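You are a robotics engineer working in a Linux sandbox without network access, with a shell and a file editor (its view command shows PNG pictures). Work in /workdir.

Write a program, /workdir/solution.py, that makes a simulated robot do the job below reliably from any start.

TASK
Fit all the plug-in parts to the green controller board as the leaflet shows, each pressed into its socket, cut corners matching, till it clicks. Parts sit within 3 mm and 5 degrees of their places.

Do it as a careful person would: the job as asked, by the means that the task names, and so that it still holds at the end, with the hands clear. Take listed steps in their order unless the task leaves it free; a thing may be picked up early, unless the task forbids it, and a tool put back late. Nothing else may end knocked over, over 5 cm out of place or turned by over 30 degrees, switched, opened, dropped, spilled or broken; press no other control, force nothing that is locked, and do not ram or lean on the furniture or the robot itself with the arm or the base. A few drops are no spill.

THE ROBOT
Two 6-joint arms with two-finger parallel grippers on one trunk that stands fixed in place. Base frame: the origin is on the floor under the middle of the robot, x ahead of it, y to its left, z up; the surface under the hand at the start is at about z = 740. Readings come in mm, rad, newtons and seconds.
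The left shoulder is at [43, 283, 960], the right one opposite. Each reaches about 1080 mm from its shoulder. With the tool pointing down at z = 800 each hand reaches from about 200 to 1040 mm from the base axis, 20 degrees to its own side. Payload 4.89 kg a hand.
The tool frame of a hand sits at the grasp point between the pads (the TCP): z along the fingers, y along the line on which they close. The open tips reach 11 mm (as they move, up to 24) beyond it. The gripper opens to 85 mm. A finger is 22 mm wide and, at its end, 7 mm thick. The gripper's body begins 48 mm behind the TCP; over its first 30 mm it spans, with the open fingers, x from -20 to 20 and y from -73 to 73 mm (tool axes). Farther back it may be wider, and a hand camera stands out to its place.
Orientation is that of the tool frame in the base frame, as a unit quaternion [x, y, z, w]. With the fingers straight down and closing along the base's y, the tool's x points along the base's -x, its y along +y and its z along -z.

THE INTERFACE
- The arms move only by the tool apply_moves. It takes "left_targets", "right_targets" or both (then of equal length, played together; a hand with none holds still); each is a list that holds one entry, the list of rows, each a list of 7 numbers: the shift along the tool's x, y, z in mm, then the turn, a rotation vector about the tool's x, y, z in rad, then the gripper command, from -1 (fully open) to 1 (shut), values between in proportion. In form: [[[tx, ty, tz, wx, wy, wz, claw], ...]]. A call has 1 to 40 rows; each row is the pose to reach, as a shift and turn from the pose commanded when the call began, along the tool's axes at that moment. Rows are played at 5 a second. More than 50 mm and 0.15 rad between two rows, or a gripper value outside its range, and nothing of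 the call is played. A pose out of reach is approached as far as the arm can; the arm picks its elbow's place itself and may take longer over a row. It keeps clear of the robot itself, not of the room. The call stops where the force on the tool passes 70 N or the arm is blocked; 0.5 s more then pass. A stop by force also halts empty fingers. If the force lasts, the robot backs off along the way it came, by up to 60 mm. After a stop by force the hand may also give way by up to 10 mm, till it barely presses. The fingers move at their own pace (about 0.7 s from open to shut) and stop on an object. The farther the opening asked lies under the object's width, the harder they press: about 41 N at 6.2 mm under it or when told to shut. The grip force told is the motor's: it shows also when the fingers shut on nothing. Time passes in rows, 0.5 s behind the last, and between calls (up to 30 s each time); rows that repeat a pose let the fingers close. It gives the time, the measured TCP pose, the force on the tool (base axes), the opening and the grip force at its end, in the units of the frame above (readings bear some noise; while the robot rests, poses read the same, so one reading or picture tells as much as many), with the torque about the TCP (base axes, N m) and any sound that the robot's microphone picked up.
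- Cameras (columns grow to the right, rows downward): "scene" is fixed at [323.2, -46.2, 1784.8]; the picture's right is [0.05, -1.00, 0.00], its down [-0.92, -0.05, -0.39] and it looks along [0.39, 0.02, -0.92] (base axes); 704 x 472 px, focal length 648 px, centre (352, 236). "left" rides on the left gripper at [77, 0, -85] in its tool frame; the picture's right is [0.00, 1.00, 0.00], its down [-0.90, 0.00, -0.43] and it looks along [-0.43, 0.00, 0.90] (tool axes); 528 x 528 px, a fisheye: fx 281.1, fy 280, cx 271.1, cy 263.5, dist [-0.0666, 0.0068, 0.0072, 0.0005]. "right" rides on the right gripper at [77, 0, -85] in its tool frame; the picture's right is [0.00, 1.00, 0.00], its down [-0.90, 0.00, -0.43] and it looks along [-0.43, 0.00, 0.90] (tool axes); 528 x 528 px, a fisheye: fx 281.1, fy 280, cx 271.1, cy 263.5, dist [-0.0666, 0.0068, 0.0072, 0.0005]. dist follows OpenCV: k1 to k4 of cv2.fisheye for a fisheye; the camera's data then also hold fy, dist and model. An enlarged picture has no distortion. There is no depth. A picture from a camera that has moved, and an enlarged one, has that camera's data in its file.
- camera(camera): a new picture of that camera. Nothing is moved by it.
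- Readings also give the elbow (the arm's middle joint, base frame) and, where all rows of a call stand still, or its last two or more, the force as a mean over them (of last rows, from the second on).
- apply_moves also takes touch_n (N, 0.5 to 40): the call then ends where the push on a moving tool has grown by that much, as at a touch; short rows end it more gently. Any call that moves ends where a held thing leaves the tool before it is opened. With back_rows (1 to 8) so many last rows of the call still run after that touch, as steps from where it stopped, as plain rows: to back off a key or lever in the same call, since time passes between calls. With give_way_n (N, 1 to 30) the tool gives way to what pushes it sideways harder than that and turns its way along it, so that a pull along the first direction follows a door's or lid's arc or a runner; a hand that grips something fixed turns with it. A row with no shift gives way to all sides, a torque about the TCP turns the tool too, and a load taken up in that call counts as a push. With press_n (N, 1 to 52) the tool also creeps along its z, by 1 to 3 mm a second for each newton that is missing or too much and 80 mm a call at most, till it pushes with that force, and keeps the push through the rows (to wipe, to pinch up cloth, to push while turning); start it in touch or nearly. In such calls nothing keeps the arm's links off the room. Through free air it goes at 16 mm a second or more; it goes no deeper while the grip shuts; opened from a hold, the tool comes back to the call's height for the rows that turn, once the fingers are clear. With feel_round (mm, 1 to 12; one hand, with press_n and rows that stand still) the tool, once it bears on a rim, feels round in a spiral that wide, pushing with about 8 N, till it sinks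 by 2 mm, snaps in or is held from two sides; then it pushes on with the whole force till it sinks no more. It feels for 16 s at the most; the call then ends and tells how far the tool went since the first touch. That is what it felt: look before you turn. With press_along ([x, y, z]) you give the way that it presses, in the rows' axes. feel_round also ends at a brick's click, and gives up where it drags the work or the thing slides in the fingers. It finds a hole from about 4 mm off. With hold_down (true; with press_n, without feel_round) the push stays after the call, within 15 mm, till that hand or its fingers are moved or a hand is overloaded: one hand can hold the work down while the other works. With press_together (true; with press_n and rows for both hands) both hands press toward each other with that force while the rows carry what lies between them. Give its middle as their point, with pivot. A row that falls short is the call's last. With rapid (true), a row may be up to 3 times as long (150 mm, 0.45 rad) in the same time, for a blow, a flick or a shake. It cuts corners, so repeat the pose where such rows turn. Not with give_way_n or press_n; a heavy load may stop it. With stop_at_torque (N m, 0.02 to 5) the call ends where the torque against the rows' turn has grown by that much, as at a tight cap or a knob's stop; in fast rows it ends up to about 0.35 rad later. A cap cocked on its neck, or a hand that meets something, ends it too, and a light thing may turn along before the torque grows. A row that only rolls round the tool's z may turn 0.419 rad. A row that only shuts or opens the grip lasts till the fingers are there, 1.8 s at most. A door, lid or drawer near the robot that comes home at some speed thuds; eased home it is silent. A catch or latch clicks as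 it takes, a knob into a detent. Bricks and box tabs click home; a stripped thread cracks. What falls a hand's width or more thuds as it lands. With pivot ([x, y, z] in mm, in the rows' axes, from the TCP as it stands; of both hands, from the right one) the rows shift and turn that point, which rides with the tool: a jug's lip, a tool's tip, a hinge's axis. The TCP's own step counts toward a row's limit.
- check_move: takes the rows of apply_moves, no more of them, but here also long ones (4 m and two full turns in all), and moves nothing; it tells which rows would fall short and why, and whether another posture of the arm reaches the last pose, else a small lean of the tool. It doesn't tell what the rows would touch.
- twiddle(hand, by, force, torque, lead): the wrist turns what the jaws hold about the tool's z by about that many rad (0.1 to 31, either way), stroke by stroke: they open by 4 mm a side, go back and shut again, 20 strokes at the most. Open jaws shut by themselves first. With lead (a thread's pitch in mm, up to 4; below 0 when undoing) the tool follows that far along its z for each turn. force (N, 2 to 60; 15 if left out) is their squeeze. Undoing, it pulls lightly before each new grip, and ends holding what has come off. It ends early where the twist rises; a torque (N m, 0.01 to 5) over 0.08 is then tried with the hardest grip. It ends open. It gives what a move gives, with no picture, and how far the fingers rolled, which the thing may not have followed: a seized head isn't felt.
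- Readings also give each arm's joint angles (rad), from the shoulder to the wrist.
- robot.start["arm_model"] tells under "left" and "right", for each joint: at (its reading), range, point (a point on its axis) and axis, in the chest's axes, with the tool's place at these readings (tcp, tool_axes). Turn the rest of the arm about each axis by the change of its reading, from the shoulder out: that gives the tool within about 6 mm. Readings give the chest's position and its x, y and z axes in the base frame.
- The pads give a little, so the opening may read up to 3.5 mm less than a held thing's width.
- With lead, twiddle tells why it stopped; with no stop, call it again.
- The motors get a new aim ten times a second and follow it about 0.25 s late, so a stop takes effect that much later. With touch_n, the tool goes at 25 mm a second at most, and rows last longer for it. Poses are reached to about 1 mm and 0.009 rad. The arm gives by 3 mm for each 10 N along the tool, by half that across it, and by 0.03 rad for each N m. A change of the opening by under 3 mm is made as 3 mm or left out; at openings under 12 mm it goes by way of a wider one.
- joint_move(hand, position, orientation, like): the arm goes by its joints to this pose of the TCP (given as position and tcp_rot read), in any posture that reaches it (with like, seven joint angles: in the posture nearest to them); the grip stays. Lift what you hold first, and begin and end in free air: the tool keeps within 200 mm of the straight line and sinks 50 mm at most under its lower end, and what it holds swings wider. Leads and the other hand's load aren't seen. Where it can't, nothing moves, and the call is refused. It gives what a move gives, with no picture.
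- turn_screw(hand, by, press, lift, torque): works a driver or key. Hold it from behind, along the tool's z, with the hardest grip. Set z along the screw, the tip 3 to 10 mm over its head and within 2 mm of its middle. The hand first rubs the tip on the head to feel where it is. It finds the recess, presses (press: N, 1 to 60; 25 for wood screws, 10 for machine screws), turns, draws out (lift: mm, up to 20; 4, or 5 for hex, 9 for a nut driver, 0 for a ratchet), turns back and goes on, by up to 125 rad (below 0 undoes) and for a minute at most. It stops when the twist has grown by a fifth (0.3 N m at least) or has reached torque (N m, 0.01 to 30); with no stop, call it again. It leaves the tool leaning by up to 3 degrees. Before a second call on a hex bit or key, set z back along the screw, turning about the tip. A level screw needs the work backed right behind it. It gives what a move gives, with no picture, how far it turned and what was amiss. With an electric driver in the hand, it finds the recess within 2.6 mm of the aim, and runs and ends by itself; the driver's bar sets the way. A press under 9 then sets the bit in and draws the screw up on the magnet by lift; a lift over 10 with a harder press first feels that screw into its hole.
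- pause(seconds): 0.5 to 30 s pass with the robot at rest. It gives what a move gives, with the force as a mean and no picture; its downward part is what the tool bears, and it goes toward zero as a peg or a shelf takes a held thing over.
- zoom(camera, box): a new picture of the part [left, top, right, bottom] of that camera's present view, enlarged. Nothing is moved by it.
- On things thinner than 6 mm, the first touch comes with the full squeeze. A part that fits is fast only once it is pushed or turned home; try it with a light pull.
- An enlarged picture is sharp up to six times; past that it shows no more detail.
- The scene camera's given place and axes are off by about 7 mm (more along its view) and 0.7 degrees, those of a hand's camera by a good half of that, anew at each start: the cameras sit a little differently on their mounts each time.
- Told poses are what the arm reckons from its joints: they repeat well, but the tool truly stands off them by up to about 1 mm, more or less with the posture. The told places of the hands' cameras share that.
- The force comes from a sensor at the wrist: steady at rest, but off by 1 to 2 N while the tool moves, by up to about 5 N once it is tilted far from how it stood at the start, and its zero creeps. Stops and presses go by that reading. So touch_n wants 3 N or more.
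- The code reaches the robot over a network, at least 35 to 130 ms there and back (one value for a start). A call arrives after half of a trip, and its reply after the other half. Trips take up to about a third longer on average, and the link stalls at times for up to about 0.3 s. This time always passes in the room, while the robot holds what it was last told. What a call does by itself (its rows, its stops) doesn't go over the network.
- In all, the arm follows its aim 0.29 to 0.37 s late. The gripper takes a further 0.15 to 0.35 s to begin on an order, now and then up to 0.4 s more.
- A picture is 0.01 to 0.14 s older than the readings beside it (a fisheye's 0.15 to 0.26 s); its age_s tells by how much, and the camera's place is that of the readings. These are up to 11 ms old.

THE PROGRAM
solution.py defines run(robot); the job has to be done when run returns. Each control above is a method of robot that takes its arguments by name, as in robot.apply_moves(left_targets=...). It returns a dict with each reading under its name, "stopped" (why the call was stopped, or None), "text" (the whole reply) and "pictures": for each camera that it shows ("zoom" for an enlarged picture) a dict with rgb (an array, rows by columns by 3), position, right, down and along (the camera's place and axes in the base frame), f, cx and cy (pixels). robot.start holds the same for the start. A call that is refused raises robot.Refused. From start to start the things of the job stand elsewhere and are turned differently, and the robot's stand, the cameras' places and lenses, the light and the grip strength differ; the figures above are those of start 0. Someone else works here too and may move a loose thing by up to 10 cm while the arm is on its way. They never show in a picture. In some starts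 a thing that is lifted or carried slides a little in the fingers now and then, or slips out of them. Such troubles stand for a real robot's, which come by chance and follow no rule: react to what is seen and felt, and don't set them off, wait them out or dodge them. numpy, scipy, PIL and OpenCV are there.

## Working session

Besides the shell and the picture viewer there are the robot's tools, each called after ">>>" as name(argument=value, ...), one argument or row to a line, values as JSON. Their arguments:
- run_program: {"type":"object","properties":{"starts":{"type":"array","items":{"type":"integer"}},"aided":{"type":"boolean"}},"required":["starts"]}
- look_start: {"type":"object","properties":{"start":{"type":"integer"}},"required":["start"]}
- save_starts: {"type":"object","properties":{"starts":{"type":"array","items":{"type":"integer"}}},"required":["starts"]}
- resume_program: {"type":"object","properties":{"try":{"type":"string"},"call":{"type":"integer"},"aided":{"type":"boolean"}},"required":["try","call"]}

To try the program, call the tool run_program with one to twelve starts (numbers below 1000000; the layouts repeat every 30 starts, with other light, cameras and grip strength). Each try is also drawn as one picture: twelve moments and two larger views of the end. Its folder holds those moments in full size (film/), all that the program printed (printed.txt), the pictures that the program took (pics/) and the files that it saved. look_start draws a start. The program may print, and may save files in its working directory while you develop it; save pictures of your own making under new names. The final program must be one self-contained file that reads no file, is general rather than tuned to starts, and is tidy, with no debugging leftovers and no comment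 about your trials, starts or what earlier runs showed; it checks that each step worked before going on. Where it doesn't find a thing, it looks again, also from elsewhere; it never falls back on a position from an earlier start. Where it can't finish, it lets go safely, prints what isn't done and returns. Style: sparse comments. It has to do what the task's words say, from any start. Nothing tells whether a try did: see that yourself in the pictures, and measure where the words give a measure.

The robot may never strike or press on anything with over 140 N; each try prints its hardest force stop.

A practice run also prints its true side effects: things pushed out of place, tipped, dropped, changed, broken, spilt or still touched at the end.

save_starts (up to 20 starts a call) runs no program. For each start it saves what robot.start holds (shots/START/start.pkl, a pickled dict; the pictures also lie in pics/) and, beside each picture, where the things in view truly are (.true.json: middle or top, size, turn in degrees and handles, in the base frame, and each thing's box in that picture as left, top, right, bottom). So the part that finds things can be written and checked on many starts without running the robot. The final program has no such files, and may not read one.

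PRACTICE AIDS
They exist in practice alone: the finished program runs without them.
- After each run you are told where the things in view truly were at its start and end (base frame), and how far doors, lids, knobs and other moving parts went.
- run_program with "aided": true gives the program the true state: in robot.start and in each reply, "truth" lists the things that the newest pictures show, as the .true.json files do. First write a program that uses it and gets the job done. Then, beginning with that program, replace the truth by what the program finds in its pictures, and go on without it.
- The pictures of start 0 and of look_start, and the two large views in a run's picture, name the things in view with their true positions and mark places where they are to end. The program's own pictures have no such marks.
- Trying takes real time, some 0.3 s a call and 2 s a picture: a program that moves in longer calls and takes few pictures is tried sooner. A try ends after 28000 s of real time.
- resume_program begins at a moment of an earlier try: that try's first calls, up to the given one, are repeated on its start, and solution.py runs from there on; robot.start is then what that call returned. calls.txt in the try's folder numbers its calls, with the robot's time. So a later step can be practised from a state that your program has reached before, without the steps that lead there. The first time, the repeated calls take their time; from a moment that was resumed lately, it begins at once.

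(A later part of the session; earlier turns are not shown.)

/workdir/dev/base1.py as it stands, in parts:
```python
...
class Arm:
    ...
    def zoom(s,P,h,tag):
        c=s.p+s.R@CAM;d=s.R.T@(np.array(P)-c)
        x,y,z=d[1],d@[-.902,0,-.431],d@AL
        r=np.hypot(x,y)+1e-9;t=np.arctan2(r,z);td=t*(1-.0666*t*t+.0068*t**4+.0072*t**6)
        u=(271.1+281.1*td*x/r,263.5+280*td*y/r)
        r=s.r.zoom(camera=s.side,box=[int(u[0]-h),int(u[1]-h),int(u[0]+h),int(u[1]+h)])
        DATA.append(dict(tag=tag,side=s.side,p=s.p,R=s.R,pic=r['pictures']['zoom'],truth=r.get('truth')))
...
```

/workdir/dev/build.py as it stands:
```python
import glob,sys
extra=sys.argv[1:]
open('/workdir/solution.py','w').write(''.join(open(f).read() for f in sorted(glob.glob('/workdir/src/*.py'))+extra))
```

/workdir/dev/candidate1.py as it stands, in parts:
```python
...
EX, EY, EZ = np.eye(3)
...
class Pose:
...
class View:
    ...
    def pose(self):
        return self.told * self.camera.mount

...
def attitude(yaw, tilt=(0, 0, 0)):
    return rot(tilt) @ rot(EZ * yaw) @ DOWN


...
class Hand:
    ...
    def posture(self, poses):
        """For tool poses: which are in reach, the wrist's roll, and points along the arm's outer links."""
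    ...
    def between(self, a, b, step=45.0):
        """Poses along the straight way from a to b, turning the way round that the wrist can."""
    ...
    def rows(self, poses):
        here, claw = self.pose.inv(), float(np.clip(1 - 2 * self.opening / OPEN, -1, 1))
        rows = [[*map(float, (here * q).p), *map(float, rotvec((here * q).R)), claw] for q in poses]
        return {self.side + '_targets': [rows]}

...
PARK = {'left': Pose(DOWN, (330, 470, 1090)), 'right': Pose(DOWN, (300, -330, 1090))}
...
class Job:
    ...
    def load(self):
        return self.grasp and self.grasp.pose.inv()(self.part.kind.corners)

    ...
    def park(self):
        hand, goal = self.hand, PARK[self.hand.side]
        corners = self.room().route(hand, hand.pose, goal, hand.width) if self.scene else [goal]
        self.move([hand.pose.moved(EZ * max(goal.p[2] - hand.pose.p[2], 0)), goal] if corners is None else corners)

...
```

View /workdir/pics/m.png

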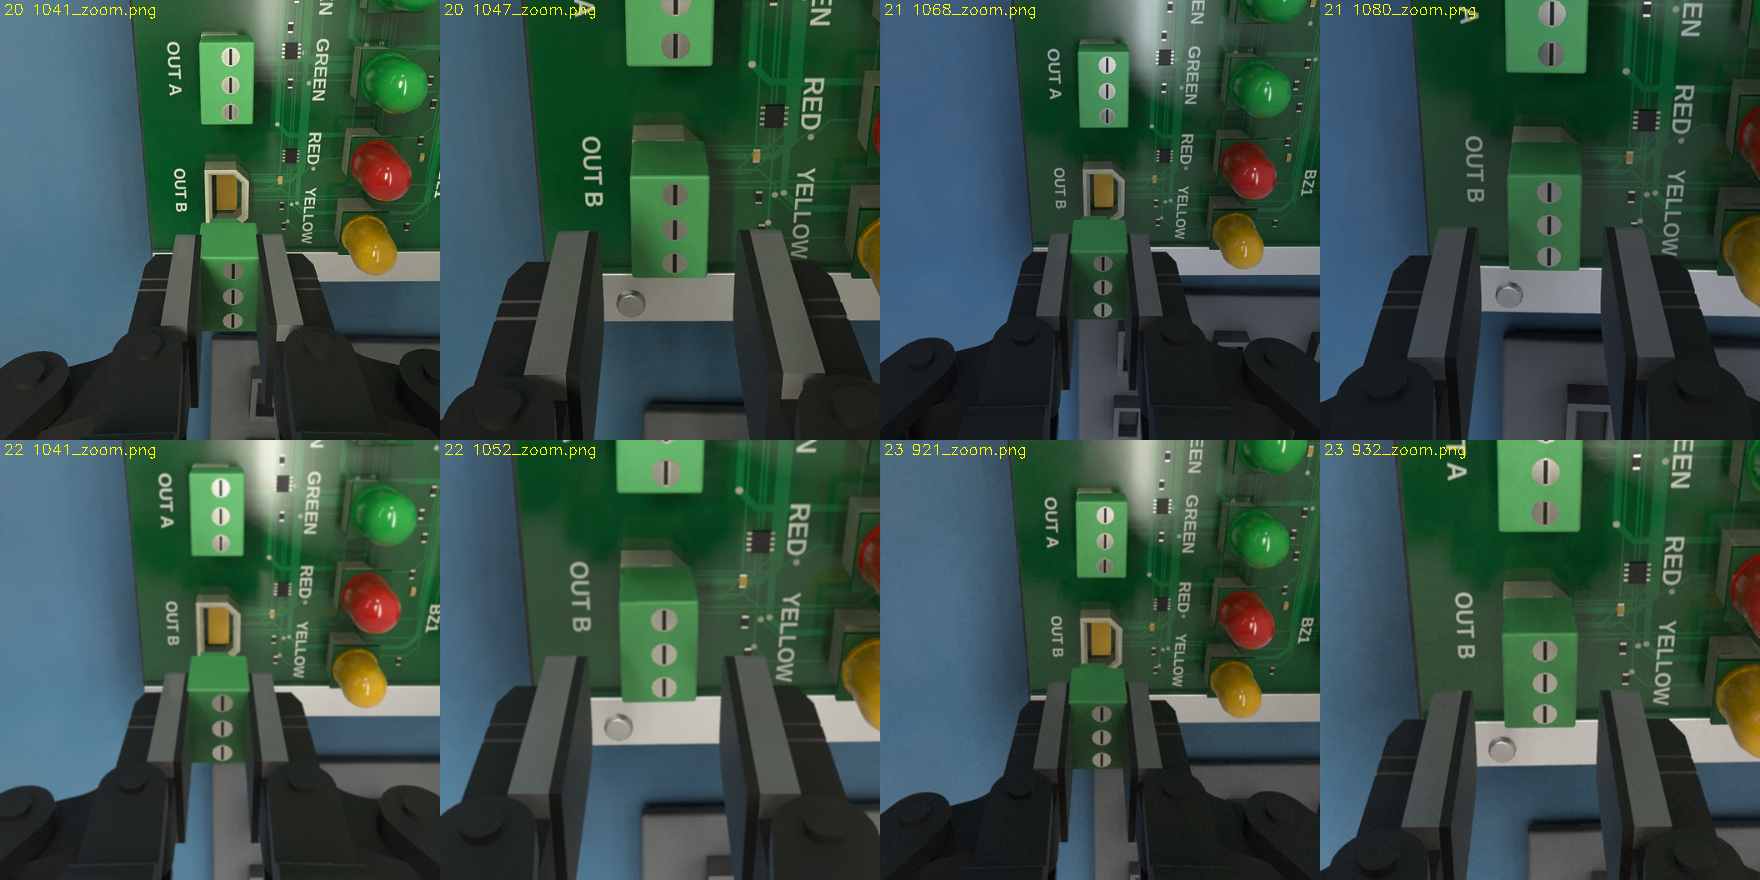

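```bash
cd /workdir; export OMP_NUM_THREADS=1 OPENBLAS_NUM_THREADS=1; cat runs/035_start21/pics/1080_zoom.json; echo; head -5 runs/035_start21/calls.txt; grep -vc apply_moves runs/035_start21/calls.txt; grep -v "apply_moves$\|zoom$" runs/035_start21/calls.txt | head; python3 - <<'E'
import glob,json,numpy as np
np.set_printoptions(precision=2,suppress=True,linewidth=200)
for s in (21,22):
    fs=sorted(glob.glob(f'runs/035_start{s}/pics/*zoom.json'),key=lambda f:int(f.split('/')[-1].split('_')[0]))
    print(s,len(fs))
E
cat src/h_plan.py
```

```text
{"position": [514.2, -61.8, 909.7], "right": [0.9997, 0.0085, -0.0233], "down": [0.0176, -0.9065, 0.4218], "along": [-0.0175, -0.4221, -0.9064], "f": 867.4, "cx": 262.3, "cy": 192.8, "age_s": 0.231}
1 2.8 s apply_moves
2 5.5 s apply_moves
3 6.7 s apply_moves
4 8.7 s apply_moves
5 8.7 s zoom
283
21 283
22 270


PARK = {'left': Pose(DOWN, (330, 470, 1090)), 'right': Pose(DOWN, (300, -330, 1090))}
STEEPEST = rad(58)
LINK_RADII = np.array([62, 66, 74, 62, 58, 58, 62, 80])
BALL = unit(np.array([(x, y, z) for x in (-1, 0, 1) for y in (-1, 0, 1) for z in (-1, 0, 1) if x or y or z], float))


def surface(vertices, step):
    points = []
    for a, b, c in vertices[ConvexHull(vertices).simplices]:
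        n = int(max(np.linalg.norm(a - b), np.linalg.norm(b - c), np.linalg.norm(c - a)) / step) + 1
        points += [a + ((b - a) * i + (c - a) * j) / n for i in range(n + 1) for j in range(n + 1 - i)]
    points = np.array(points)
    return np.vstack([vertices, points[np.unique((points / step).round(), axis=0, return_index=True)[1]]])


@cache
def gripper_points(opening):
    """Points on the gripper at a whole-numbered opening, and the room that each needs below it."""
    points = np.vstack([surface(solid, 4 if solid[:, 2].max() > 0 else 11) for solid in gripper(opening)]).astype('f')
    return points, np.where(points[:, 2] > tip_reach(opening) - 39, 1.2, 6).astype('f')


@cache
def chords(kind, axis):
    """Points across one of a part's axes, and where the part begins and ends along that axis at each."""
    along = np.eye(3)[axis]
    points = plane_grid(Pose(swing(EZ, along), np.zeros(3)), 21, 21, 0.75).reshape(-1, 3)
    begin, end = np.full(len(points), np.inf), np.full(len(points), -np.inf)
    for planes in kind.hulls:
        rate = np.where(np.abs(planes[:, axis]) < 1e-4, 1e-9, planes[:, axis])
        t = -(points @ planes[:, :3].T + planes[:, 3]) / rate
        enter, leave = t[:, rate < 0].max(1), t[:, rate > 0].min(1)
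        begin = np.where(enter < leave, np.minimum(begin, enter), begin)
        end = np.where(enter < leave, np.maximum(end, leave), end)
    hit = begin < end
    return points[hit], begin[hit], end[hit]


class Grasp:
    """The tool's pose in a part's frame, the width that the fingers close on, and how firm that hold is."""

    def __init__(self, R, tip, width, span, firmness):
        self.pose = Pose(R, tip - R[:, 2] * tip_reach(width))
        self.width, self.span, self.firmness = width, span, firmness

    def shifted(self, pose):
        grasp = copy(self)
        grasp.pose = pose
        return grasp


@cache
def grasps(kind, axis, turn, side):
    """The holds that close along an axis and come from turn degrees round it; side puts the camera left or right."""
    points, begin, end = chords(kind, axis)
    closing = np.eye(3)[axis]
    approach = rot(closing * rad(turn)) @ (EY if axis == 2 else -EZ)
    across = np.cross(closing, approach)
    R = np.c_[across * side, closing * side, approach]
    found = []
    for shift in np.arange(-12, 13, 2.0):
        for depth in np.arange(-9, 15, 0.75):
            inset = np.minimum(11 - np.abs(points @ across - shift), depth - points @ approach)
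            sure, maybe = inset > 0.8, inset > -1.2
            if sure.sum() < 30:
                continue
            low, high = begin[sure].min(), end[sure].max()
            if high - low < end[maybe].max() - begin[maybe].min() - 0.3:
                continue
            small, large = sorted((points[sure & (begin < low + 0.2)], points[sure & (end > high - 0.2)]), key=len)
            if len(large) < 10 or np.linalg.norm(small.mean(0) - large.mean(0)) > 3.5:
                continue
            narrow, wide = np.sqrt(12 * np.linalg.eigvalsh(np.cov(large.T))[1:].clip(0))
            firmness = min(wide, 14) + min(narrow, 8) + min(sure.sum() / 70, 5) - np.abs(shift) / 6 - 5 * (len(small) < 25)
            tip = across * shift + approach * depth + closing * (low + high) / 2
            if wide > 4.5:
                found.append(Grasp(R, tip, high - low, 2 * np.abs(kind.corners[:, axis] - tip[axis]).max(), firmness))
    return sorted(found, key=lambda g: -g.firmness)


def fitting_grasp(kind, side):
    """From above, across the part's depth, just clear of the socket or of the part's own little board."""
    width = np.ptp(kind.solids[-1][1][:, 1])
    return Grasp(np.c_[-EX * side, EY * side, -EZ], EZ * max(kind.shoulder + 2.5, kind.foot[2] + 11), width, width + 1, 20)


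def way_out(pose):
    """As nearly upward as the tool can go without a finger meeting what is between them."""
    return unit(EZ - pose.R[:, 1] * pose.R[2, 1])


def leaning(R):
    return angle(R[:, 2], -EZ)


class Room:
    """Answers where a hand has room, with one of the parts, if any, taken out of the map."""

    def __init__(self, scene, without=None):
        self.scene, self.height = scene, scene.heights(without)
        self.roomy = np.maximum(widen(self.height, 8) + 8, np.float32(scene.table + 38))
        self.passable = np.maximum(widen(self.height, 4) + 4, np.float32(scene.table + 30))

    def admits(self, pose, opening, height=None, load=None):
        points, room = gripper_points(round(opening))
        if load is not None:
            points, room = np.vstack([points, load]), np.r_[room, np.zeros(len(load))]
        height = self.height if height is None else height
        for some in slice(None, None, 16), slice(None):
            placed = pose(points[some])
            if (placed[:, 2] - room[some] < height[cells(placed)]).any():
                return False
        return True

    def sees(self, eye, point):
        ray = point + np.outer(np.arange(20, 150, 4), unit(eye - point))
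        return bool((ray[:, 2] > self.height[cells(ray)]).all())

    def arm_clear(self, hand, poses):
        fine, roll, links = hand.posture(poses)
        points = links[:, :, None] + LINK_RADII[:, None, None] * BALL
        parked = PARK[hand.other.side]
        others = np.vstack([hand.other.posture([parked])[2][0], parked(np.outer([0, -100], EZ))])
        ours = np.vstack([links.reshape(-1, 3), *(q(np.outer([0, -100], EZ)) for q in poses)])
        return bool(fine.all() and (np.abs(np.diff(roll)) < 1).all() and (points[..., 2] > self.height[cells(points)]).all()
                    and np.linalg.norm(ours[:, None] - others, axis=2).min() > 195)

    def hover(self, pose, opening, load=None, least=30):
        """The lowest pose above a pose from which the hand may travel, or None."""
        for rise in range(least, 200, 10):
            above = pose.moved(way_out(pose) * min(rise, 25) + EZ * max(rise - 25, 0))
            if self.admits(above, opening, self.roomy, load):
                return above
        return None

    def route(self, hand, start, goal, opening, load=None):
        """Corners of a free way between two poses, or None."""
        if not self.arm_clear(hand, [goal]):
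            return None
        for pull in 0, 0.5, 1:
            for rise in 0, 40, 100, 180, 280:
                top = max(start.p[2], goal.p[2]) if pull or rise else 0
                top = min(top + rise, max(top, 1090))
                a, b = (q.moved(EZ * max(top - q.p[2], 0)) for q in (start, goal))
                middle = (a.p + b.p) / 2
                middle[:2] += pull * (np.array([500, 0.4 * hand.base[1]]) - middle[:2])
                corners = [a, Pose(a.R, middle), Pose(b.R, middle), b, goal] if pull else [a, b, goal]
                corners = [q for p, q in zip([start] + corners, corners) if np.abs(p.p - q.p).max() + np.abs(p.R - q.R).max() > 1e-6]
                poses = [q for p, n in zip([start] + corners, corners) for q in hand.between(p, n, 16)]
                if not poses or (self.arm_clear(hand, poses) and all(self.admits(q, opening, self.passable, load) for q in poses)):
                    return corners
        return None

    def vantage(self, hand, point, direction, distance):
        """A route to a pose from which the hand's camera sees a point from a direction, or None."""
        yaw = yaw_and_tilt(hand.pose.R)[0]
        for farther in 1, 1.35, 1.9:
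            for turn in rad([0, 45, -45, 90, -90, 135, -135, 180]):
                R = attitude(yaw + turn)
                sight = R @ unit(EZ - 0.06 * EX)
                R = rot(unit(np.cross(sight, -direction)) * max(angle(sight, -direction) - rad(20), 0)) @ R
                goal = Pose(R, point + direction * distance * farther - R @ LENS)
                if leaning(R) < STEEPEST and self.admits(goal, hand.opening, self.roomy) and self.sees(goal(LENS), point):
                    corners = self.route(hand, hand.pose, goal, hand.opening)
                    if corners is not None:
                        return corners
        return None

    def spots(self, near):
        """Free places on the table to stand a part on, those nearest to a point first."""
        scene = self.scene
        free = (self.height[::4, ::4] < scene.table + 1) & (widen(scene.tall, 110)[::4, ::4] == 0)
        free[:(scene.front + 50) // 4] = False
        room = ndimage.distance_transform_edt(free) * 4
        places = ground_grid(scene.table, 4).astype(float)
        cost = np.linalg.norm(places - near, axis=2) + 5 * (55 - room).clip(0)
        cost[(room < 28) | (np.abs(places[..., 1] - scene.board.p[1]) > 380)] = np.inf
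        while np.isfinite(cost.min()):
            spot = places.reshape(-1, 3)[cost.argmin()]
            cost[np.linalg.norm(places - spot, axis=2) < 40] = np.inf
            yield spot

    def handy(self, hand, rest):
        """Whether a part at rest stands, or lies so that the hand can come at it from the side of its top."""
        if rest.R[2, 2] > 0.9:
            return True
        heading = np.arctan2(rest.R[1, 2], rest.R[0, 2])
        tools = [Pose(rot(EZ * (heading + aside)) @ rot(EY * lean) @ DOWN, rest.p + EZ * 28)
                 for aside, lean in rad([(-8, 57), (0, 35), (8, 57)])]
        return self.arm_clear(hand, tools) and all(self.admits(tool, 55) for tool in tools)

    def landing(self, hand, start, kind, grasp, up, skip=0, picky=True):
        """Where a held part can be put down with its direction up on top: (the part's pose, the route), or None."""
        raised = sorted(rotations([up], 24), key=lambda R: -np.trace(start.R.T @ R @ grasp.pose.R))
        load = grasp.pose.inv()(kind.corners)
        near = self.scene.board.p + [-150, np.clip(start.p[1] - self.scene.board.p[1], -90, 90), 0]
        for spot in islice(self.spots(near), skip, skip + 8):
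            for R in raised:
                rest = Pose(R, spot - EZ * (kind.corners @ R[2]).min())
                tool = rest * grasp.pose
                if (self.arm_clear(hand, [tool]) and self.admits(tool.moved(EZ * 1.2), grasp.span + 10)
                        and (not picky or self.handy(hand, rest))):
                    above = self.hover(tool, grasp.span + 10, load, 20)
                    corners = above and self.route(hand, start, above, grasp.width, load)
                    if corners is not None:
                        return rest, corners
        return None

    def way_to(self, hand, plan):
        """The route to the pose from which a hand carries out a plan, or None if any of it has no room."""
        tool, kind = plan.tool, plan.part.kind
        steps = [tool.moved(way_out(tool) * k) for k in (0, 8, 16)]
        if not (self.arm_clear(hand, [tool]) and all(self.admits(q, plan.opening) for q in steps)):
            return None
        above = self.hover(tool, plan.opening, plan.grasp.pose.inv()(kind.corners))
        if above is None or (plan.up is not None and not self.landing(hand, above, kind, plan.grasp, plan.up)):
            return None
        return self.route(hand, hand.pose, above, plan.opening)

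    def nudges(self, part):
        """Level pushes with the shut fingertips, the most promising first: (the tool's first pose, its shift)."""
        points, found = part.pose(part.kind.skin), []
        for heading in rad(np.arange(0, 360, 15)):
            way = rot(EZ * heading) @ EX
            behind = part.pose.p + way * (((points - part.pose.p) @ way).min() - 13)
            for turn, lift in product(rad([0, 90, 180, 270]), (-2, 3)):
                begin, length = Pose(attitude(heading + turn), behind + EZ * (tip_reach(0) + lift)), 0
                while length < 60 and self.admits(begin.moved(way * length), 0):
                    ahead = points + way * max(length - 14, 0)
                    if np.mean(ahead[:, 2] < self.height[cells(ahead)] - 5) > 0.12 or ahead[:, 0].min() < self.scene.front + CORNER[0] + 40:
                        break
                    length += 4
                if length > 10:
                    around = plane_grid(level(part.pose.p + way * (length - 14)), 50, 50, 4)
                    found.append((length - 3 * self.height[cells(around)].mean(), begin, way * (length - 4)))
        return [f[1:] for f in sorted(found, key=lambda f: -f[0])]


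class Plan:
    """How a part is taken; up is the part's direction that is to end on top, or None if it goes to its socket."""

    def __init__(self, part, grasp, opening, up=None, tilt=np.eye(3)):
        self.part, self.grasp, self.opening, self.up, self.tilt = part, grasp, opening, up, tilt

    @property
    def tool(self):
        return Pose(self.tilt @ self.part.pose.R, self.part.pose.p) * self.grasp.pose


def clears_table(kind, grasp, up):
    points, room = gripper_points(round(grasp.span + 10))
    return (points @ (up @ grasp.pose.R) - room).min() + grasp.pose.p @ up > (kind.corners @ up).min() + 0.3


def holds(room, part, ups, levelled):
    """Plans, the best first, for taking a part so that it can be put down with one of the ups on top."""
    kind, found = part.kind, []
    for axis in range(3):
        closing = part.pose.R[:, axis]
        slope = abs(closing[2])
        if slope > 0.65 or (levelled and slope < 0.1):
            continue
        tilt = swing(closing, unit(closing * [1, 1, 1 - levelled]))
        for turn, side in ((turn, side) for turn in range(0, 360, 5 if len(ups) == 1 else 10) for side in (1, -1)):
            approach = rot(np.eye(3)[axis] * rad(turn)) @ (EY if axis == 2 else -EZ)
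            lean = angle(tilt @ part.pose.R @ approach, -EZ)
            up = min(ups, key=lambda u: angle(approach, -u) + 3 * abs(u[axis]))
            if lean > STEEPEST or angle(approach, -up) > STEEPEST or abs(up[axis]) > 0.25:
                continue
            plans = (Plan(part, grasp, grasp.span + gap + 20 * levelled * slope, up, tilt)
                     for grasp in grasps(kind, axis, turn, side) if clears_table(kind, grasp, up) for gap in (10, 5))
            for plan in plans:
                if room.admits(plan.tool, plan.opening) and room.admits(plan.tool, plan.grasp.width + 3):
                    tight = plan.opening < plan.grasp.span + 6
                    found.append((plan.grasp.firmness - 3 * tight - 8 * max(lean, angle(approach, -up)), plan))
                    break
    return [plan for _, plan in sorted(found, key=lambda f: -f[0])]


def choices(room, part, vary):
    """Groups of plans for a part: fit it, stand it up, move it into the open, or squeeze it level to move it."""
    if part.upright and vary % 4 < 3:
        fitting = [fitting_grasp(part.kind, side) for side in (1, -1)]
        yield [Plan(part, grasp, grasp.span + gap) for gap in (11, 5) for grasp in fitting[::1 - vary % 2 * 2]]
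    if part.upright or vary % 3 < 2:
        yield holds(room, part, [EZ], False)
    yield holds(room, part, part.kind.rests[:4], False)
    yield holds(room, part, part.kind.rests[:4], True)
    if vary:
        yield from choices(room, part, 0)
```

```bash
cd /workdir; export OMP_NUM_THREADS=1 OPENBLAS_NUM_THREADS=1; python3 - <<'E'
import glob,json,numpy as np
np.set_printoptions(precision=2,suppress=True,linewidth=200)
for s,a,b in ((21,1150,1600),(22,800,1250)):
    fs=sorted(glob.glob(f'runs/035_start{s}/pics/*zoom.json'),key=lambda f:int(f.split('/')[-1].split('_')[0]))
    calls=[l.split() for l in open(f'runs/035_start{s}/calls.txt')]
    k=0;prev=0;ds=[]
    print('==',s)
    for c in calls:
        t=float(c[1])
        if c[3]=='zoom':
            j=json.load(open(fs[k]));
            if a<t<b: print(c[0],t,fs[k].split('/')[-1][:-10],np.array(j['position']).round().astype(int),np.array(j['along']).round(1),' '.join(ds))
            k+=1;ds=[]
        else: ds.append('%.0f'%(t-prev))
        prev=t
E
```

```text
== 21
614 1154.8 664 [563  39 912] [-0.  -0.5 -0.9] 1 3 9 2 1 1 2 2
617 1162.0 667 [797 221 893] [-0.1  0.5 -0.9] 4 4
620 1170.1 670 [792 366 894] [-0.4 -0.4 -0.8] 5 3
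623 1176.8 673 [628 289 826] [ 0.9  0.  -0.4] 2 5
627 1183.0 677 [627 289 785] [ 0.9  0.  -0.4] 1 3 2
629 1185.5 679 [627 289 826] [ 0.9  0.  -0.4] 2
632 1190.7 683 [423  92 916] [-0.1 -0.5 -0.9] 4 1
639 1204.6 690 [337  68 904] [ 0.4 -0.1 -0.9] 2 3 1 2 1 4
643 1210.7 694 [336  70 863] [ 0.4 -0.1 -0.9] 1 3 2
646 1216.3 697 [560 -72 921] [-0.  -0.4 -0.9] 2 3
647 1216.4 698 [560 -72 921] [-0.  -0.4 -0.9] 
653 1228.3 704 [560 -70 915] [ 0.  -0.4 -0.9] 1 3 4 1 2
655 1231.8 706 [416 152 894] [ 0.4  0.2 -0.9] 4
657 1235.3 708 [499 272 894] [-0.1 -0.5 -0.9] 4
666 1256.3 719 [417 152 894] [ 0.4  0.2 -0.9] 4 1 1 4 5 1 3 1
668 1259.8 721 [500 274 893] [-0.1 -0.5 -0.9] 3
675 1277.7 729 [416 152 894] [ 0.4  0.2 -0.9] 4 1 4 4 1 3
677 1281.2 731 [500 273 894] [-0.1 -0.5 -0.9] 3
681 1292.2 735 [523 168 830] [-0.7  0.5 -0.5] 3 5 3
685 1298.3 739 [524 168 789] [-0.7  0.5 -0.5] 1 3 2
687 1300.8 741 [524 168 830] [-0.7  0.5 -0.5] 2
689 1303.4 743 [ 442 -112  829] [-0.2  0.9 -0.5] 2
695 1314.0 749 [350 -53 894] [-0.   0.5 -0.9] 1 3 2 2 2
697 1315.7 751 [493 -15 894] [-0.2  0.4 -0.9] 2
700 1319.7 754 [401  42 916] [ 0.1 -0.5 -0.9] 1 3
704 1325.8 759 [401  43 875] [ 0.1 -0.5 -0.9] 1 3 2
706 1328.4 761 [401  43 916] [ 0.1 -0.5 -0.9] 2
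708 1332.1 763 [ 413 -130  822] [-0.2  0.9 -0.4] 4
714 1343.4 769 [282 -30 891] [ 0.4  0.4 -0.8] 1 3 1 2 3
716 1346.2 771 [478  23 891] [-0.4  0.3 -0.9] 3
720 1356.9 775 [451  17 903] [-0.4 -0.1 -0.9] 1 5 4
724 1363.1 779 [452  17 863] [-0.4 -0.1 -0.9] 1 3 2
727 1368.6 782 [559  64 921] [-0.  -0.4 -0.9] 2 3
728 1368.7 783 [559  64 921] [-0.  -0.4 -0.9] 
739 1385.9 794 [560  63 914] [ 0.  -0.4 -0.9] 1 4 2 2 1 1 1 1 1 2
742 1393.1 797 [ 632 -433  900] [ 0.3  0.4 -0.9] 4 3
744 1395.6 800 [ 722 -320  900] [-0.2  0.4 -0.9] 2
747 1400.7 803 [ 617 -325  924] [ 0.4 -0.3 -0.9] 2 3
751 1406.8 807 [ 617 -327  884] [ 0.4 -0.3 -0.9] 1 3 2
753 1409.4 809 [ 617 -326  924] [ 0.4 -0.3 -0.9] 2
755 1413.1 811 [ 506 -225  822] [-0.6  0.6 -0.4] 4
763 1432.1 819 [467 -78 905] [-0.3 -0.3 -0.9] 1 3 2 2 1 5 4
767 1438.3 823 [469 -78 863] [-0.3 -0.3 -0.9] 1 3 2
770 1443.0 826 [563 -46 922] [ 0.  -0.4 -0.9] 2 2
771 1443.1 827 [563 -46 922] [ 0.  -0.4 -0.9] 
779 1456.3 835 [562 -46 914] [ 0.  -0.4 -0.9] 1 4 2 1 1 1 2
782 1459.9 838 [ 384 -294  895] [ 0.3 -0.4 -0.8] 2 1
784 1462.4 840 [ 378 -441  896] [ 0.5  0.1 -0.9] 2
787 1466.9 843 [ 444 -370  920] [-0.3  0.  -0.9] 2 2
791 1473.0 848 [ 445 -369  880] [-0.3  0.  -0.9] 1 3 2
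793 1475.5 850 [ 445 -369  920] [-0.3  0.  -0.9] 2
795 1480.5 852 [319 -38 813] [ 0.7 -0.7 -0.3] 5
802 1494.2 859 [ 358 -186  900] [ 0.3  0.3 -0.9] 1 3 1 2 1 4
806 1500.3 863 [ 360 -187  860] [ 0.3  0.3 -0.9] 1 3 2
809 1507.5 866 [515  31 918] [ 0.  -0.4 -0.9] 2 5
810 1507.5 867 [515  31 918] [ 0.  -0.4 -0.9] 
820 1530.3 877 [511  30 910] [ 0.  -0.4 -0.9] 1 3 8 2 2 1 1 2 2
823 1537.0 880 [324  65 893] [ 0.5  0.1 -0.9] 4 3
825 1540.5 882 [469  92 894] [-0.1  0.5 -0.9] 4
829 1549.6 887 [388 143 921] [ 0.1 -0.3 -0.9] 4 1 4
833 1555.6 891 [389 144 881] [ 0.1 -0.3 -0.9] 1 3 1
835 1558.1 893 [389 144 921] [ 0.1 -0.3 -0.9] 2
837 1561.6 895 [448 -81 813] [-0.2  0.9 -0.3] 3
844 1575.6 902 [487  69 900] [-0.4 -0.1 -0.9] 1 3 1 2 2 4
848 1581.5 906 [490  69 860] [-0.4 -0.1 -0.9] 1 3 1
852 1593.5 910 [515  71 917] [-0.  -0.4 -0.9] 2 5 5
853 1593.5 911 [515  71 917] [-0.  -0.4 -0.9] 
== 22
411 802.3 459 [ 727 -271  900] [-0.1  0.5 -0.9] 4
414 810.4 462 [ 579 -232  897] [ 0.4 -0.  -0.9] 4 4
418 816.8 467 [ 579 -234  857] [ 0.4 -0.  -0.9] 1 3 2
420 819.5 469 [ 578 -232  897] [ 0.4 -0.  -0.9] 3
422 822.2 471 [ 337 -100  891] [ 0.4 -0.1 -0.9] 3
429 837.0 478 [407  16 825] [ 0.  -0.9 -0.4] 1 4 2 3 2 4
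433 843.4 482 [406  16 785] [ 0.  -0.9 -0.4] 1 3 2
435 846.1 484 [406  16 825] [ 0.  -0.9 -0.4] 2
437 850.0 486 [ 411 -141  916] [ 0.   0.5 -0.9] 4
445 870.0 495 [488 -94 904] [-0.4 -0.  -0.9] 1 3 2 3 1 5 4
449 876.5 499 [489 -94 864] [-0.4 -0.  -0.9] 1 3 2
453 888.5 503 [562  10 922] [-0.  -0.4 -0.9] 3 5 4
454 888.7 504 [562  10 922] [-0.  -0.4 -0.9] 
466 916.7 517 [560  13 913] [ 0.  -0.5 -0.9] 1 3 10 2 2 1 1 1 1 2 2
469 923.4 520 [491 230 893] [ 0.2  0.4 -0.9] 4 3
471 927.1 522 [498 376 894] [-0.4  0.1 -0.9] 4
479 947.5 530 [492 229 895] [ 0.2  0.4 -0.9] 5 2 4 1 4 1 3
481 951.2 533 [498 376 894] [-0.4  0.1 -0.9] 4
489 971.3 541 [492 229 894] [ 0.2  0.4 -0.9] 5 1 4 1 4 1 3
491 974.9 543 [498 375 894] [-0.4  0.1 -0.9] 4
494 982.1 546 [449 305 920] [-0.2  0.  -1. ] 2 5
498 988.7 550 [449 303 881] [-0.2  0.  -1. ] 1 3 2
500 991.4 552 [449 303 921] [-0.2  0.  -1. ] 2
502 994.7 554 [373  47 920] [-0.1 -0.2 -1. ] 3
508 1006.6 561 [458  48 894] [-0.3  0.4 -0.9] 1 3 2 3 3
510 1010.2 563 [331 122 894] [ 0.5 -0.  -0.9] 4
513 1017.0 566 [352  16 916] [ 0.3  0.4 -0.9] 2 5
517 1023.4 570 [352  15 876] [ 0.3  0.4 -0.9] 1 3 2
519 1026.1 572 [352  15 916] [ 0.3  0.4 -0.9] 3
521 1030.0 574 [478 187 821] [-0.5 -0.8 -0.4] 4
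527 1041.4 580 [499  24 892] [-0.4 -0.2 -0.9] 1 3 2 3 2
529 1044.2 582 [325 126 891] [ 0.3 -0.5 -0.8] 3
532 1048.7 585 [345 109 903] [ 0.4 -0.2 -0.9] 2 2
536 1055.3 589 [344 110 862] [ 0.4 -0.2 -0.9] 1 3 2
539 1060.8 593 [564 -20 920] [ 0.  -0.4 -0.9] 3 3
540 1060.9 594 [564 -20 920] [ 0.  -0.4 -0.9] 
551 1087.2 605 [566 -18 911] [-0.  -0.4 -0.9] 1 3 9 2 2 1 1 1 2 2
554 1094.5 608 [ 488 -227  894] [ 0.2  0.4 -0.9] 4 3
556 1097.2 610 [440 -88 895] [ 0.4 -0.2 -0.9] 3
559 1102.0 613 [ 343 -200  886] [ 0.5  0.2 -0.9] 3 2
563 1108.6 617 [ 342 -201  846] [ 0.5  0.2 -0.9] 1 3 2
565 1111.3 619 [ 342 -201  885] [ 0.5  0.2 -0.9] 3
567 1114.8 622 [370 -58 886] [ 0.2 -0.4 -0.9] 3
574 1127.3 629 [350 -25 826] [ 0.4 -0.8 -0.4] 1 4 2 2 1 2
578 1133.8 633 [349 -24 785] [ 0.5 -0.8 -0.4] 1 3 2
580 1136.5 635 [349 -24 825] [ 0.5 -0.8 -0.4] 3
582 1140.4 637 [ 434 -163  917] [-0.3  0.4 -0.9] 4
589 1154.5 644 [ 346 -163  905] [ 0.4  0.2 -0.9] 1 3 2 2 1 4
593 1161.1 648 [ 344 -161  864] [ 0.4  0.2 -0.9] 2 3 2
596 1166.6 651 [ 560 -117  922] [ 0.   0.4 -0.9] 3 3
597 1166.7 652 [ 560 -117  922] [ 0.   0.4 -0.9] 
607 1191.3 663 [ 562 -116  916] [-0.   0.4 -0.9] 1 3 10 2 1 1 1 2 2
609 1193.5 665 [683 -41 896] [ 0.   0.5 -0.8] 2
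611 1196.0 667 [756  62 907] [-0.3  0.3 -0.9] 2
614 1199.8 670 [751  -2 895] [-0.3  0.2 -0.9] 2 2
618 1206.2 674 [751  -2 855] [-0.3  0.2 -0.9] 1 3 2
620 1208.9 676 [751  -2 895] [-0.3  0.2 -0.9] 3
622 1212.8 678 [447 -17 895] [-0.2  0.3 -0.9] 4
630 1230.3 686 [351 151 826] [ 0.4 -0.8 -0.4] 1 3 2 3 1 5 2
634 1236.6 690 [348 150 785] [ 0.5 -0.8 -0.4] 1 3 2
636 1239.3 692 [348 150 825] [ 0.5 -0.8 -0.4] 3
638 1243.3 694 [424   5 917] [-0.1  0.5 -0.9] 4
```

```bash
cd /workdir; sed -n 655,682p runs/035_start21/calls.txt | tr '\n' ';'; echo; sed -n 469,495p runs/035_start22/calls.txt | tr '\n' ';'; cmp solution.py dev/candidate1.py && cat > solution.py <<'E'
def run(robot):
    print(robot.start['text'][:1500])
E
```

```text
655 1231.8 s zoom;656 1235.3 s apply_moves;657 1235.3 s zoom;658 1239.2 s apply_moves;659 1240.5 s apply_moves;660 1241.9 s apply_moves;661 1246.1 s apply_moves;662 1250.7 s apply_moves;663 1252.0 s apply_moves;664 1255.0 s apply_moves;665 1256.2 s apply_moves;666 1256.3 s zoom;667 1259.7 s apply_moves;668 1259.8 s zoom;669 1263.5 s apply_moves;670 1264.6 s apply_moves;671 1268.8 s apply_moves;672 1273.3 s apply_moves;673 1274.6 s apply_moves;674 1277.6 s apply_moves;675 1277.7 s zoom;676 1281.1 s apply_moves;677 1281.2 s zoom;678 1283.9 s apply_moves;679 1288.7 s apply_moves;680 1292.1 s apply_moves;681 1292.2 s zoom;682 1293.5 s apply_moves;
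469 923.4 s zoom;470 927.0 s apply_moves;471 927.1 s zoom;472 932.2 s apply_moves;473 933.8 s apply_moves;474 937.7 s apply_moves;475 938.7 s apply_moves;476 943.1 s apply_moves;477 944.4 s apply_moves;478 947.4 s apply_moves;479 947.5 s zoom;480 951.1 s apply_moves;481 951.2 s zoom;482 956.4 s apply_moves;483 957.5 s apply_moves;484 961.5 s apply_moves;485 962.4 s apply_moves;486 966.8 s apply_moves;487 968.2 s apply_moves;488 971.1 s apply_moves;489 971.3 s zoom;490 974.8 s apply_moves;491 974.9 s zoom;492 976.9 s apply_moves;493 981.8 s apply_moves;494 982.1 s zoom;495 983.5 s apply_moves;
```

>>> resume_program(
  try="035_start21",
  call=660,
)

```text
start 21: the program ran to its end; ended at 1242 s after 0 calls; force stops 0; side effects: none; picture: runs/036_start21/film.png
truly, at the start (base frame, mm): grey timer module middle [527.0, -255.0, 764.0], turned -150.0 degrees; blue relay board middle [439.0, -424.0, 749.0], turned 48.0 degrees; blue relay board middle [395.0, -69.0, 749.0], turned -17.0 degrees; blue relay board middle [518.0, 130.0, 754.0], turned -15.0 degrees; black buzzer board middle [613.0, 288.0, 760.0], turned 145.0 degrees; orange fuse carrier middle [540.0, 293.0, 753.0], turned -90.0 degrees; red fuse carrier middle [728.0, 13.0, 746.0], turned -71.0 degrees; red lamp board middle [424.0, 238.0, 748.0], turned -124.0 degrees; yellow lamp board middle [624.0, -424.0, 748.0], turned -77.0 degrees; green lamp board middle [443.0, 179.0, 748.0], turned 60.0 degrees; green lamp board middle [703.0, -364.0, 748.0], turned 14.0 degrees; red lamp board middle [642.0, -348.0, 755.0], turned -128.0 degrees; yellow lamp board middle [753.0, 292.0, 748.0], turned -88.0 degrees; white coding block middle [695.0, -414.0, 746.0],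 turned 120.0 degrees; orange terminal block middle [391.0, 122.0, 747.0], turned -170.0 degrees; grey terminal block middle [423.0, -369.0, 747.0], turned 88.0 degrees
truly, at the end (base frame, mm): grey timer module middle [609.0, 49.0, 778.0], turned -90.0 degrees; blue relay board middle [610.0, -88.0, 775.0], turned -90.0 degrees; blue relay board middle [610.0, -10.0, 775.0], turned -90.0 degrees; blue relay board middle [610.0, -49.0, 775.0], turned -91.0 degrees; black buzzer board middle [610.0, -136.0, 774.0], turned -89.0 degrees; orange fuse carrier middle [562.0, 62.0, 773.0], turned -90.0 degrees; red fuse carrier middle [562.0, 24.0, 773.0], turned -90.0 degrees; red lamp board middle [424.0, 238.0, 748.0], turned -124.0 degrees; yellow lamp board middle [562.0, -41.0, 777.0], turned -90.0 degrees; green lamp board middle [562.0, -68.0, 777.0], turned -90.0 degrees; green lamp board middle [562.0, -95.0, 777.0], turned -90.0 degrees; red lamp board middle [642.0, -348.0, 755.0], turned -128.0 degrees; yellow lamp board middle [562.0, -149.0, 777.0], turned -90.0 degrees; white coding block middle [695.0, -414.0, 746.0], turned 120.0 degrees; orange terminal block middle [391.0, 122.0, 747.0], turned -170.0 degrees; grey terminal block middle [423.0, -369.0, 747.0], turned 88.0 degrees
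time: 1241.9
left_position: [329.5, 470.6, 1090.4]
left_tcp_rot: [0.0, 1.0, 0.001, 0.002]
left_wrist_force: [-0.2, 0.3, -0.8]
left_mean force: [-0.07, 0.15, -0.74]
left_moment: [-0.06, -0.04, -0.03]
left_grip_width: 22.4
left_gripper_force: 0.0
left_joint angles: [-0.696, -0.637, 0.0, 2.129, 1.497, 1.569, -0.696]
left_elbow: [-129.0, 253.0, 1301.9]
right_position: [300.4, -330.2, 1090.2]
right_tcp_rot: [-0.001, 1.0, -0.001, 0.0]
right_wrist_force: [-0.7, 1.0, 0.8]
right_mean force: [-0.72, 1.14, 0.78]
right_moment: [-0.13, -0.12, 0.03]
right_grip_width: 26.4
right_gripper_force: 0.0
right_joint angles: [-0.19, -0.689, 0.0, 2.147, 1.457, 1.573, -0.192]
right_elbow: [-203.9, -361.9, 1288.0]
right joints allow a turn about the tool's z of: [3.142, -2.793]
chest position: [-0.1, 0.0, 960.1]
chest axes: [[1.0, 0.0, 0.0], [0.0, 1.0, 0.0], [0.0, 0.0, 1.0]]
```

>>> resume_program(
  try="035_start21",
  call=661,
)

```text
start 21: the program ran to its end; ended at 1246 s after 0 calls; force stops 0; side effects: none; picture: runs/037_start21/film.png
truly, at the start (base frame, mm): grey timer module middle [527.0, -255.0, 764.0], turned -150.0 degrees; blue relay board middle [439.0, -424.0, 749.0], turned 48.0 degrees; blue relay board middle [395.0, -69.0, 749.0], turned -17.0 degrees; blue relay board middle [518.0, 130.0, 754.0], turned -15.0 degrees; black buzzer board middle [613.0, 288.0, 760.0], turned 145.0 degrees; orange fuse carrier middle [540.0, 293.0, 753.0], turned -90.0 degrees; red fuse carrier middle [728.0, 13.0, 746.0], turned -71.0 degrees; red lamp board middle [424.0, 238.0, 748.0], turned -124.0 degrees; yellow lamp board middle [624.0, -424.0, 748.0], turned -77.0 degrees; green lamp board middle [443.0, 179.0, 748.0], turned 60.0 degrees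; green lamp board middle [703.0, -364.0, 748.0], turned 14.0 degrees; red lamp board middle [642.0, -348.0, 755.0], turned -128.0 degrees; yellow lamp board middle [753.0, 292.0, 748.0], turned -88.0 degrees; white coding block middle [695.0, -414.0, 746.0], turned 120.0 degrees; orange terminal block middle [391.0, 122.0, 747.0], turned -170.0 degrees; grey terminal block middle [423.0, -369.0, 747.0], turned 88.0 degrees
truly, at the end (base frame, mm): grey timer module middle [609.0, 49.0, 778.0], turned -90.0 degrees; blue relay board middle [610.0, -88.0, 775.0], turned -90.0 degrees; blue relay board middle [610.0, -10.0, 775.0], turned -90.0 degrees; blue relay board middle [610.0, -49.0, 775.0], turned -91.0 degrees; black buzzer board middle [610.0, -136.0, 774.0], turned -89.0 degrees; orange fuse carrier middle [562.0, 62.0, 773.0], turned -90.0 degrees; red fuse carrier middle [562.0, 24.0, 773.0], turned -90.0 degrees; red lamp board middle [424.0, 238.0, 748.0], turned -124.0 degrees; yellow lamp board middle [562.0, -41.0, 777.0], turned -90.0 degrees; green lamp board middle [562.0, -68.0, 777.0], turned -90.0 degrees; green lamp board middle [562.0, -95.0, 777.0], turned -90.0 degrees; red lamp board middle [642.0, -348.0, 755.0], turned -128.0 degrees; yellow lamp board middle [562.0, -149.0, 777.0], turned -90.0 degrees; white coding block middle [695.0, -414.0, 746.0], turned 120.0 degrees; orange terminal block middle [391.0, 122.0, 747.0], turned -170.0 degrees; grey terminal block middle [423.0, -369.0, 747.0], turned 88.0 degrees
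time: 1246.1
left_position: [329.5, 470.8, 1090.4]
left_tcp_rot: [0.0, 1.0, 0.001, 0.002]
left_wrist_force: [-0.3, 0.1, -0.9]
left_moment: [-0.03, -0.05, -0.03]
left_grip_width: 22.4
left_gripper_force: 0.0
left_joint angles: [-0.696, -0.637, 0.0, 2.129, 1.497, 1.571, -0.696]
left_elbow: [-128.9, 252.7, 1302.1]
right_position: [394.9, 155.0, 849.6]
right_tcp_rot: [0.81, -0.441, 0.384, 0.042]
right_wrist_force: [-0.8, 1.8, -2.9]
right_moment: [-0.36, -0.32, -0.07]
right_grip_width: 26.4
right_gripper_force: 0.2
right_joint angles: [1.098, 0.726, 0.0, 1.518, 2.108, 2.353, -0.988]
right_elbow: [182.2, -165.9, 1278.0]
right hand out of reach, approached as far as the arm can: row 18 (row 18: the arm would meet the other arm; short by 9.0 mm and 0.035 rad)
right joints allow a turn about the tool's z of: [4.014, 0.0]
chest position: [-0.1, 0.1, 960.1]
chest axes: [[1.0, 0.0001, 0.0], [-0.0001, 1.0, -0.0001], [0.0, 0.0001, 1.0]]
```

>>> resume_program(
  try="035_start22",
  call=474,
)

```text
start 22: the program ran to its end; ended at 938 s after 0 calls; force stops 0; side effects: none; picture: runs/038_start22/film.png
truly, at the start (base frame, mm): grey timer module middle [688.0, -42.0, 747.0], turned 89.0 degrees; blue relay board middle [716.0, -362.0, 749.0], turned -61.0 degrees; blue relay board middle [389.0, 105.0, 749.0], turned 18.0 degrees; blue relay board middle [708.0, 132.0, 749.0], turned 103.0 degrees; black buzzer board middle [390.0, 34.0, 753.0], turned -105.0 degrees; orange fuse carrier middle [701.0, 335.0, 746.0], turned 13.0 degrees; red fuse carrier middle [541.0, -444.0, 746.0], turned -108.0 degrees; red lamp board middle [560.0, 121.0, 749.0], turned 175.0 degrees; yellow lamp board middle [421.0, -173.0, 748.0], turned -70.0 degrees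; green lamp board middle [449.0, 306.0, 748.0], turned -92.0 degrees; green lamp board middle [651.0, -235.0, 755.0], turned -175.0 degrees; red lamp board middle [709.0, -237.0, 748.0], turned 144.0 degrees; yellow lamp board middle [698.0, 42.0, 748.0], turned -131.0 degrees; white coding block middle [465.0, -278.0, 746.0], turned 115.0 degrees; orange terminal block middle [464.0, 141.0, 747.0], turned 67.0 degrees; grey terminal block middle [699.0, -311.0, 747.0], turned -178.0 degrees
truly, at the end (base frame, mm): grey timer module middle [610.0, 48.0, 778.0], turned -90.0 degrees; blue relay board middle [610.0, -88.0, 775.0], turned -90.0 degrees; blue relay board middle [610.0, -10.0, 775.0], turned -90.0 degrees; blue relay board middle [610.0, -49.0, 775.0], turned -90.0 degrees; black buzzer board middle [610.0, -136.0, 774.0], turned -90.0 degrees; orange fuse carrier middle [562.0, 62.0, 773.0], turned -90.0 degrees; red fuse carrier middle [562.0, 24.0, 773.0], turned -90.0 degrees; red lamp board middle [560.0, 121.0, 749.0], turned 175.0 degrees; yellow lamp board middle [421.0, -173.0, 748.0], turned -70.0 degrees; green lamp board middle [449.0, 306.0, 748.0], turned -92.0 degrees; green lamp board middle [562.0, -68.0, 777.0], turned -90.0 degrees; red lamp board middle [709.0, -237.0, 748.0], turned 144.0 degrees; yellow lamp board middle [698.0, 42.0, 748.0], turned -131.0 degrees; white coding block middle [465.0, -278.0, 746.0], turned 115.0 degrees; orange terminal block middle [464.0, 141.0, 747.0], turned 67.0 degrees; grey terminal block middle [699.0, -311.0, 747.0], turned -178.0 degrees
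time: 937.7
left_position: [330.9, 471.6, 1090.6]
left_tcp_rot: [0.003, 1.0, 0.001, -0.001]
left_wrist_force: [0.7, 0.3, -0.3]
left_moment: [-0.06, 0.09, -0.03]
left_grip_width: 20.0
left_gripper_force: 0.1
left_joint angles: [-0.693, -0.627, 0.0, 2.124, 1.497, 1.574, -0.698]
left_elbow: [-128.0, 255.0, 1303.9]
right_position: [433.0, 278.4, 818.1]
right_tcp_rot: [0.016, 0.933, -0.008, 0.359]
right_wrist_force: [-1.7, -0.4, 3.0]
right_moment: [0.04, 0.05, 0.08]
right_grip_width: 26.4
right_gripper_force: 0.1
right_joint angles: [1.096, 0.909, 0.0, 1.382, 2.655, 2.225, 1.007]
right_elbow: [207.0, -117.9, 1220.9]
right hand out of reach, approached as far as the arm can: row 16 (row 16: the arm would meet the other arm; short by 31.0 mm and 0.035 rad)
right joints allow a turn about the tool's z of: [1.92, -4.014]
chest position: [0.0, -0.0, 960.0]
chest axes: [[1.0, 0.0001, 0.0], [-0.0001, 1.0, 0.0], [0.0, 0.0, 1.0]]
```

```bash
cd /workdir; export OMP_NUM_THREADS=1 OPENBLAS_NUM_THREADS=1; cp dev/candidate1.py solution.py; ls shots | head -40 | tr '\n' ' '; python3 - <<'E'
import pickle,numpy as np
from solution import *
np.set_printoptions(precision=0,suppress=True,linewidth=200)
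class R: pass
import glob
r=R();r.start=pickle.load(open(sorted(glob.glob('shots/*/start.pkl'))[0],'rb'))
L,Rr=Hand(r,'left'),Hand(r,'right')
parked=PARK['left']
others=np.vstack([L.posture([parked])[2][0], parked(np.outer([0,-100],EZ))])
print(others, L.base, Rr.base, L.offset,Rr.offset,L.neck,L.length)
for p,q in (([394.9,155,849.6],[0.81,-0.441,0.384,0.042]),([433,278.4,818.1],[0.016,0.933,-0.008,0.359])):
    P=Pose(Rotation.from_quat(q).as_matrix(),p)
    links=Rr.posture([P])[2]
    ours=np.vstack([links.reshape(-1,3),P(np.outer([0,-100],EZ))])
    D=np.linalg.norm(ours[:,None]-others,axis=2)
    print(ours);print(D)
parked=PARK['right']
print(np.vstack([Rr.posture([parked])[2][0], parked(np.outer([0,-100],EZ))]))
E
```

```text
0 1 2 3 4 5 6 7 8 9 [[ 330.  470. 1332.]
 [ 253.  406. 1332.]
 [ 167.  509. 1332.]
 [ 107.  459. 1326.]
 [  47.  409. 1320.]
 [ -13.  359. 1314.]
 [ -73.  309. 1308.]
 [-133.  259. 1302.]
 [ 330.  470. 1090.]
 [ 330.  470. 1190.]] [ 60. 420. 960.] [  60. -420.  960.] -134.0574 133.94724000000002 99.918381491498 242.05008538449295
[[ 253.  253. 1019.]
 [ 208.  165. 1033.]
 [ 328.  104. 1033.]
 [ 300.   50. 1082.]
 [ 272.   -5. 1131.]
 [ 244.  -59. 1180.]
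 [ 216. -114. 1229.]
 [ 188. -169. 1278.]
 [ 395.  155.  850.]
 [ 336.  196.  920.]]
[[388. 348. 413. 397. 396. 411. 439. 479. 240. 286.]
 [444. 387. 458. 427. 410. 407. 419. 445. 333. 364.]
 [472. 431. 528. 510. 504. 510. 527. 556. 370. 398.]
 [490. 438. 540. 514. 500. 497. 507. 529. 421. 435.]
 [519. 458. 562. 530. 508. 497. 499. 513. 480. 482.]
 [557. 490. 594. 556. 527. 509. 503. 509. 544. 536.]
 [604. 532. 634. 591. 557. 533. 519. 516. 611. 596.]
 [656. 581. 680. 635. 596. 566. 545. 536. 680. 660.]
 [580. 562. 640. 634. 638. 651. 673. 703. 402. 468.]
 [495. 470. 545. 536. 538. 552. 576. 609. 323. 385.]]
[[ 271.  285.  998.]
 [ 228.  202.  962.]
 [ 347.  141.  962.]
 [ 321.   88. 1014.]
 [ 294.   36. 1066.]
 [ 267.  -17. 1117.]
 [ 240.  -69. 1169.]
 [ 213. -122. 1221.]
 [ 433.  278.  818.]
 [ 366.  281.  892.]]
[[387. 356. 416. 406. 412. 432. 464. 507. 215. 273.]
 [468. 423. 485. 462. 452. 455. 471. 500. 314. 366.]
 [496. 465. 552. 540. 539. 549. 570. 601. 354. 401.]
 [497. 455. 549. 530. 521. 524. 539. 564. 389. 421.]
 [511. 458. 558. 531. 515. 510. 518. 537. 436. 453.]
 [536. 474. 577. 544. 520. 508. 508. 520. 492. 496.]
 [570. 503. 605. 567. 537. 518. 510. 514. 552. 547.]
 [613. 541. 642. 600. 565. 539. 524. 521. 617. 604.]
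 [558. 559. 623. 630. 647. 672. 705. 745. 348. 431.]
 [480. 471. 534. 536. 549. 572. 605. 646. 276. 354.]]
[[ 300. -330. 1332.]
 [ 202. -311. 1332.]
 [ 176. -442. 1332.]
 [ 100. -428. 1323.]
 [  23. -413. 1314.]
 [ -53. -398. 1305.]
 [-129. -383. 1296.]
 [-206. -368. 1287.]
 [ 300. -330. 1090.]
 [ 300. -330. 1190.]]
```

```bash
cd /workdir; cat > dev/x_meet.py <<'E'

def run(robot):
    job=Job(robot)
    for job.hand in job.hands: job.park()
    rng=np.random.default_rng(0)
    out=[]
    for hand in job.hands:
        parked=PARK[hand.other.side]
        others=np.vstack([hand.other.posture([parked])[2][0], parked(np.outer([0,-100],EZ))])
        n=0
        while n<250:
            p=np.array([rng.uniform(330,650),np.sign(parked.p[1])*rng.uniform(0,450),rng.uniform(770,1000)])
            a=rng.uniform(0,7);l=rng.uniform(0,1)
            q=Pose(attitude(rng.uniform(-3.2,3.2),(l*np.cos(a),l*np.sin(a),0)),p)
            fine,roll,links=hand.posture([q])
            if not fine[0]: continue
            ours=np.vstack([links.reshape(-1,3),q(np.outer([0,-100],EZ))])
            d=np.linalg.norm(ours[:,None]-others,axis=2).min()
            if not 185<d<340: continue
            via=Pose(hand.pose.R,(560,0,930))
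            mid=Pose(q.R,(560,0,930))
            poses=hand.between(hand.pose,via,200)+hand.between(via,mid,200)[2::3]+[mid,q]
            try: t=robot.check_move(**hand.rows(poses))['text']
            except robot.Refused as e: t='REF '+str(e)
            out.append((hand.side,d,len(poses),t,q.p,q.R));n+=1
    import pickle;pickle.dump(out,open('meet.pkl','wb'))
E
python3 dev/build.py dev/x_meet.py; tail -3 solution.py
```

```text
            except robot.Refused as e: t='REF '+str(e)
            out.append((hand.side,d,len(poses),t,q.p,q.R));n+=1
    import pickle;pickle.dump(out,open('meet.pkl','wb'))
```

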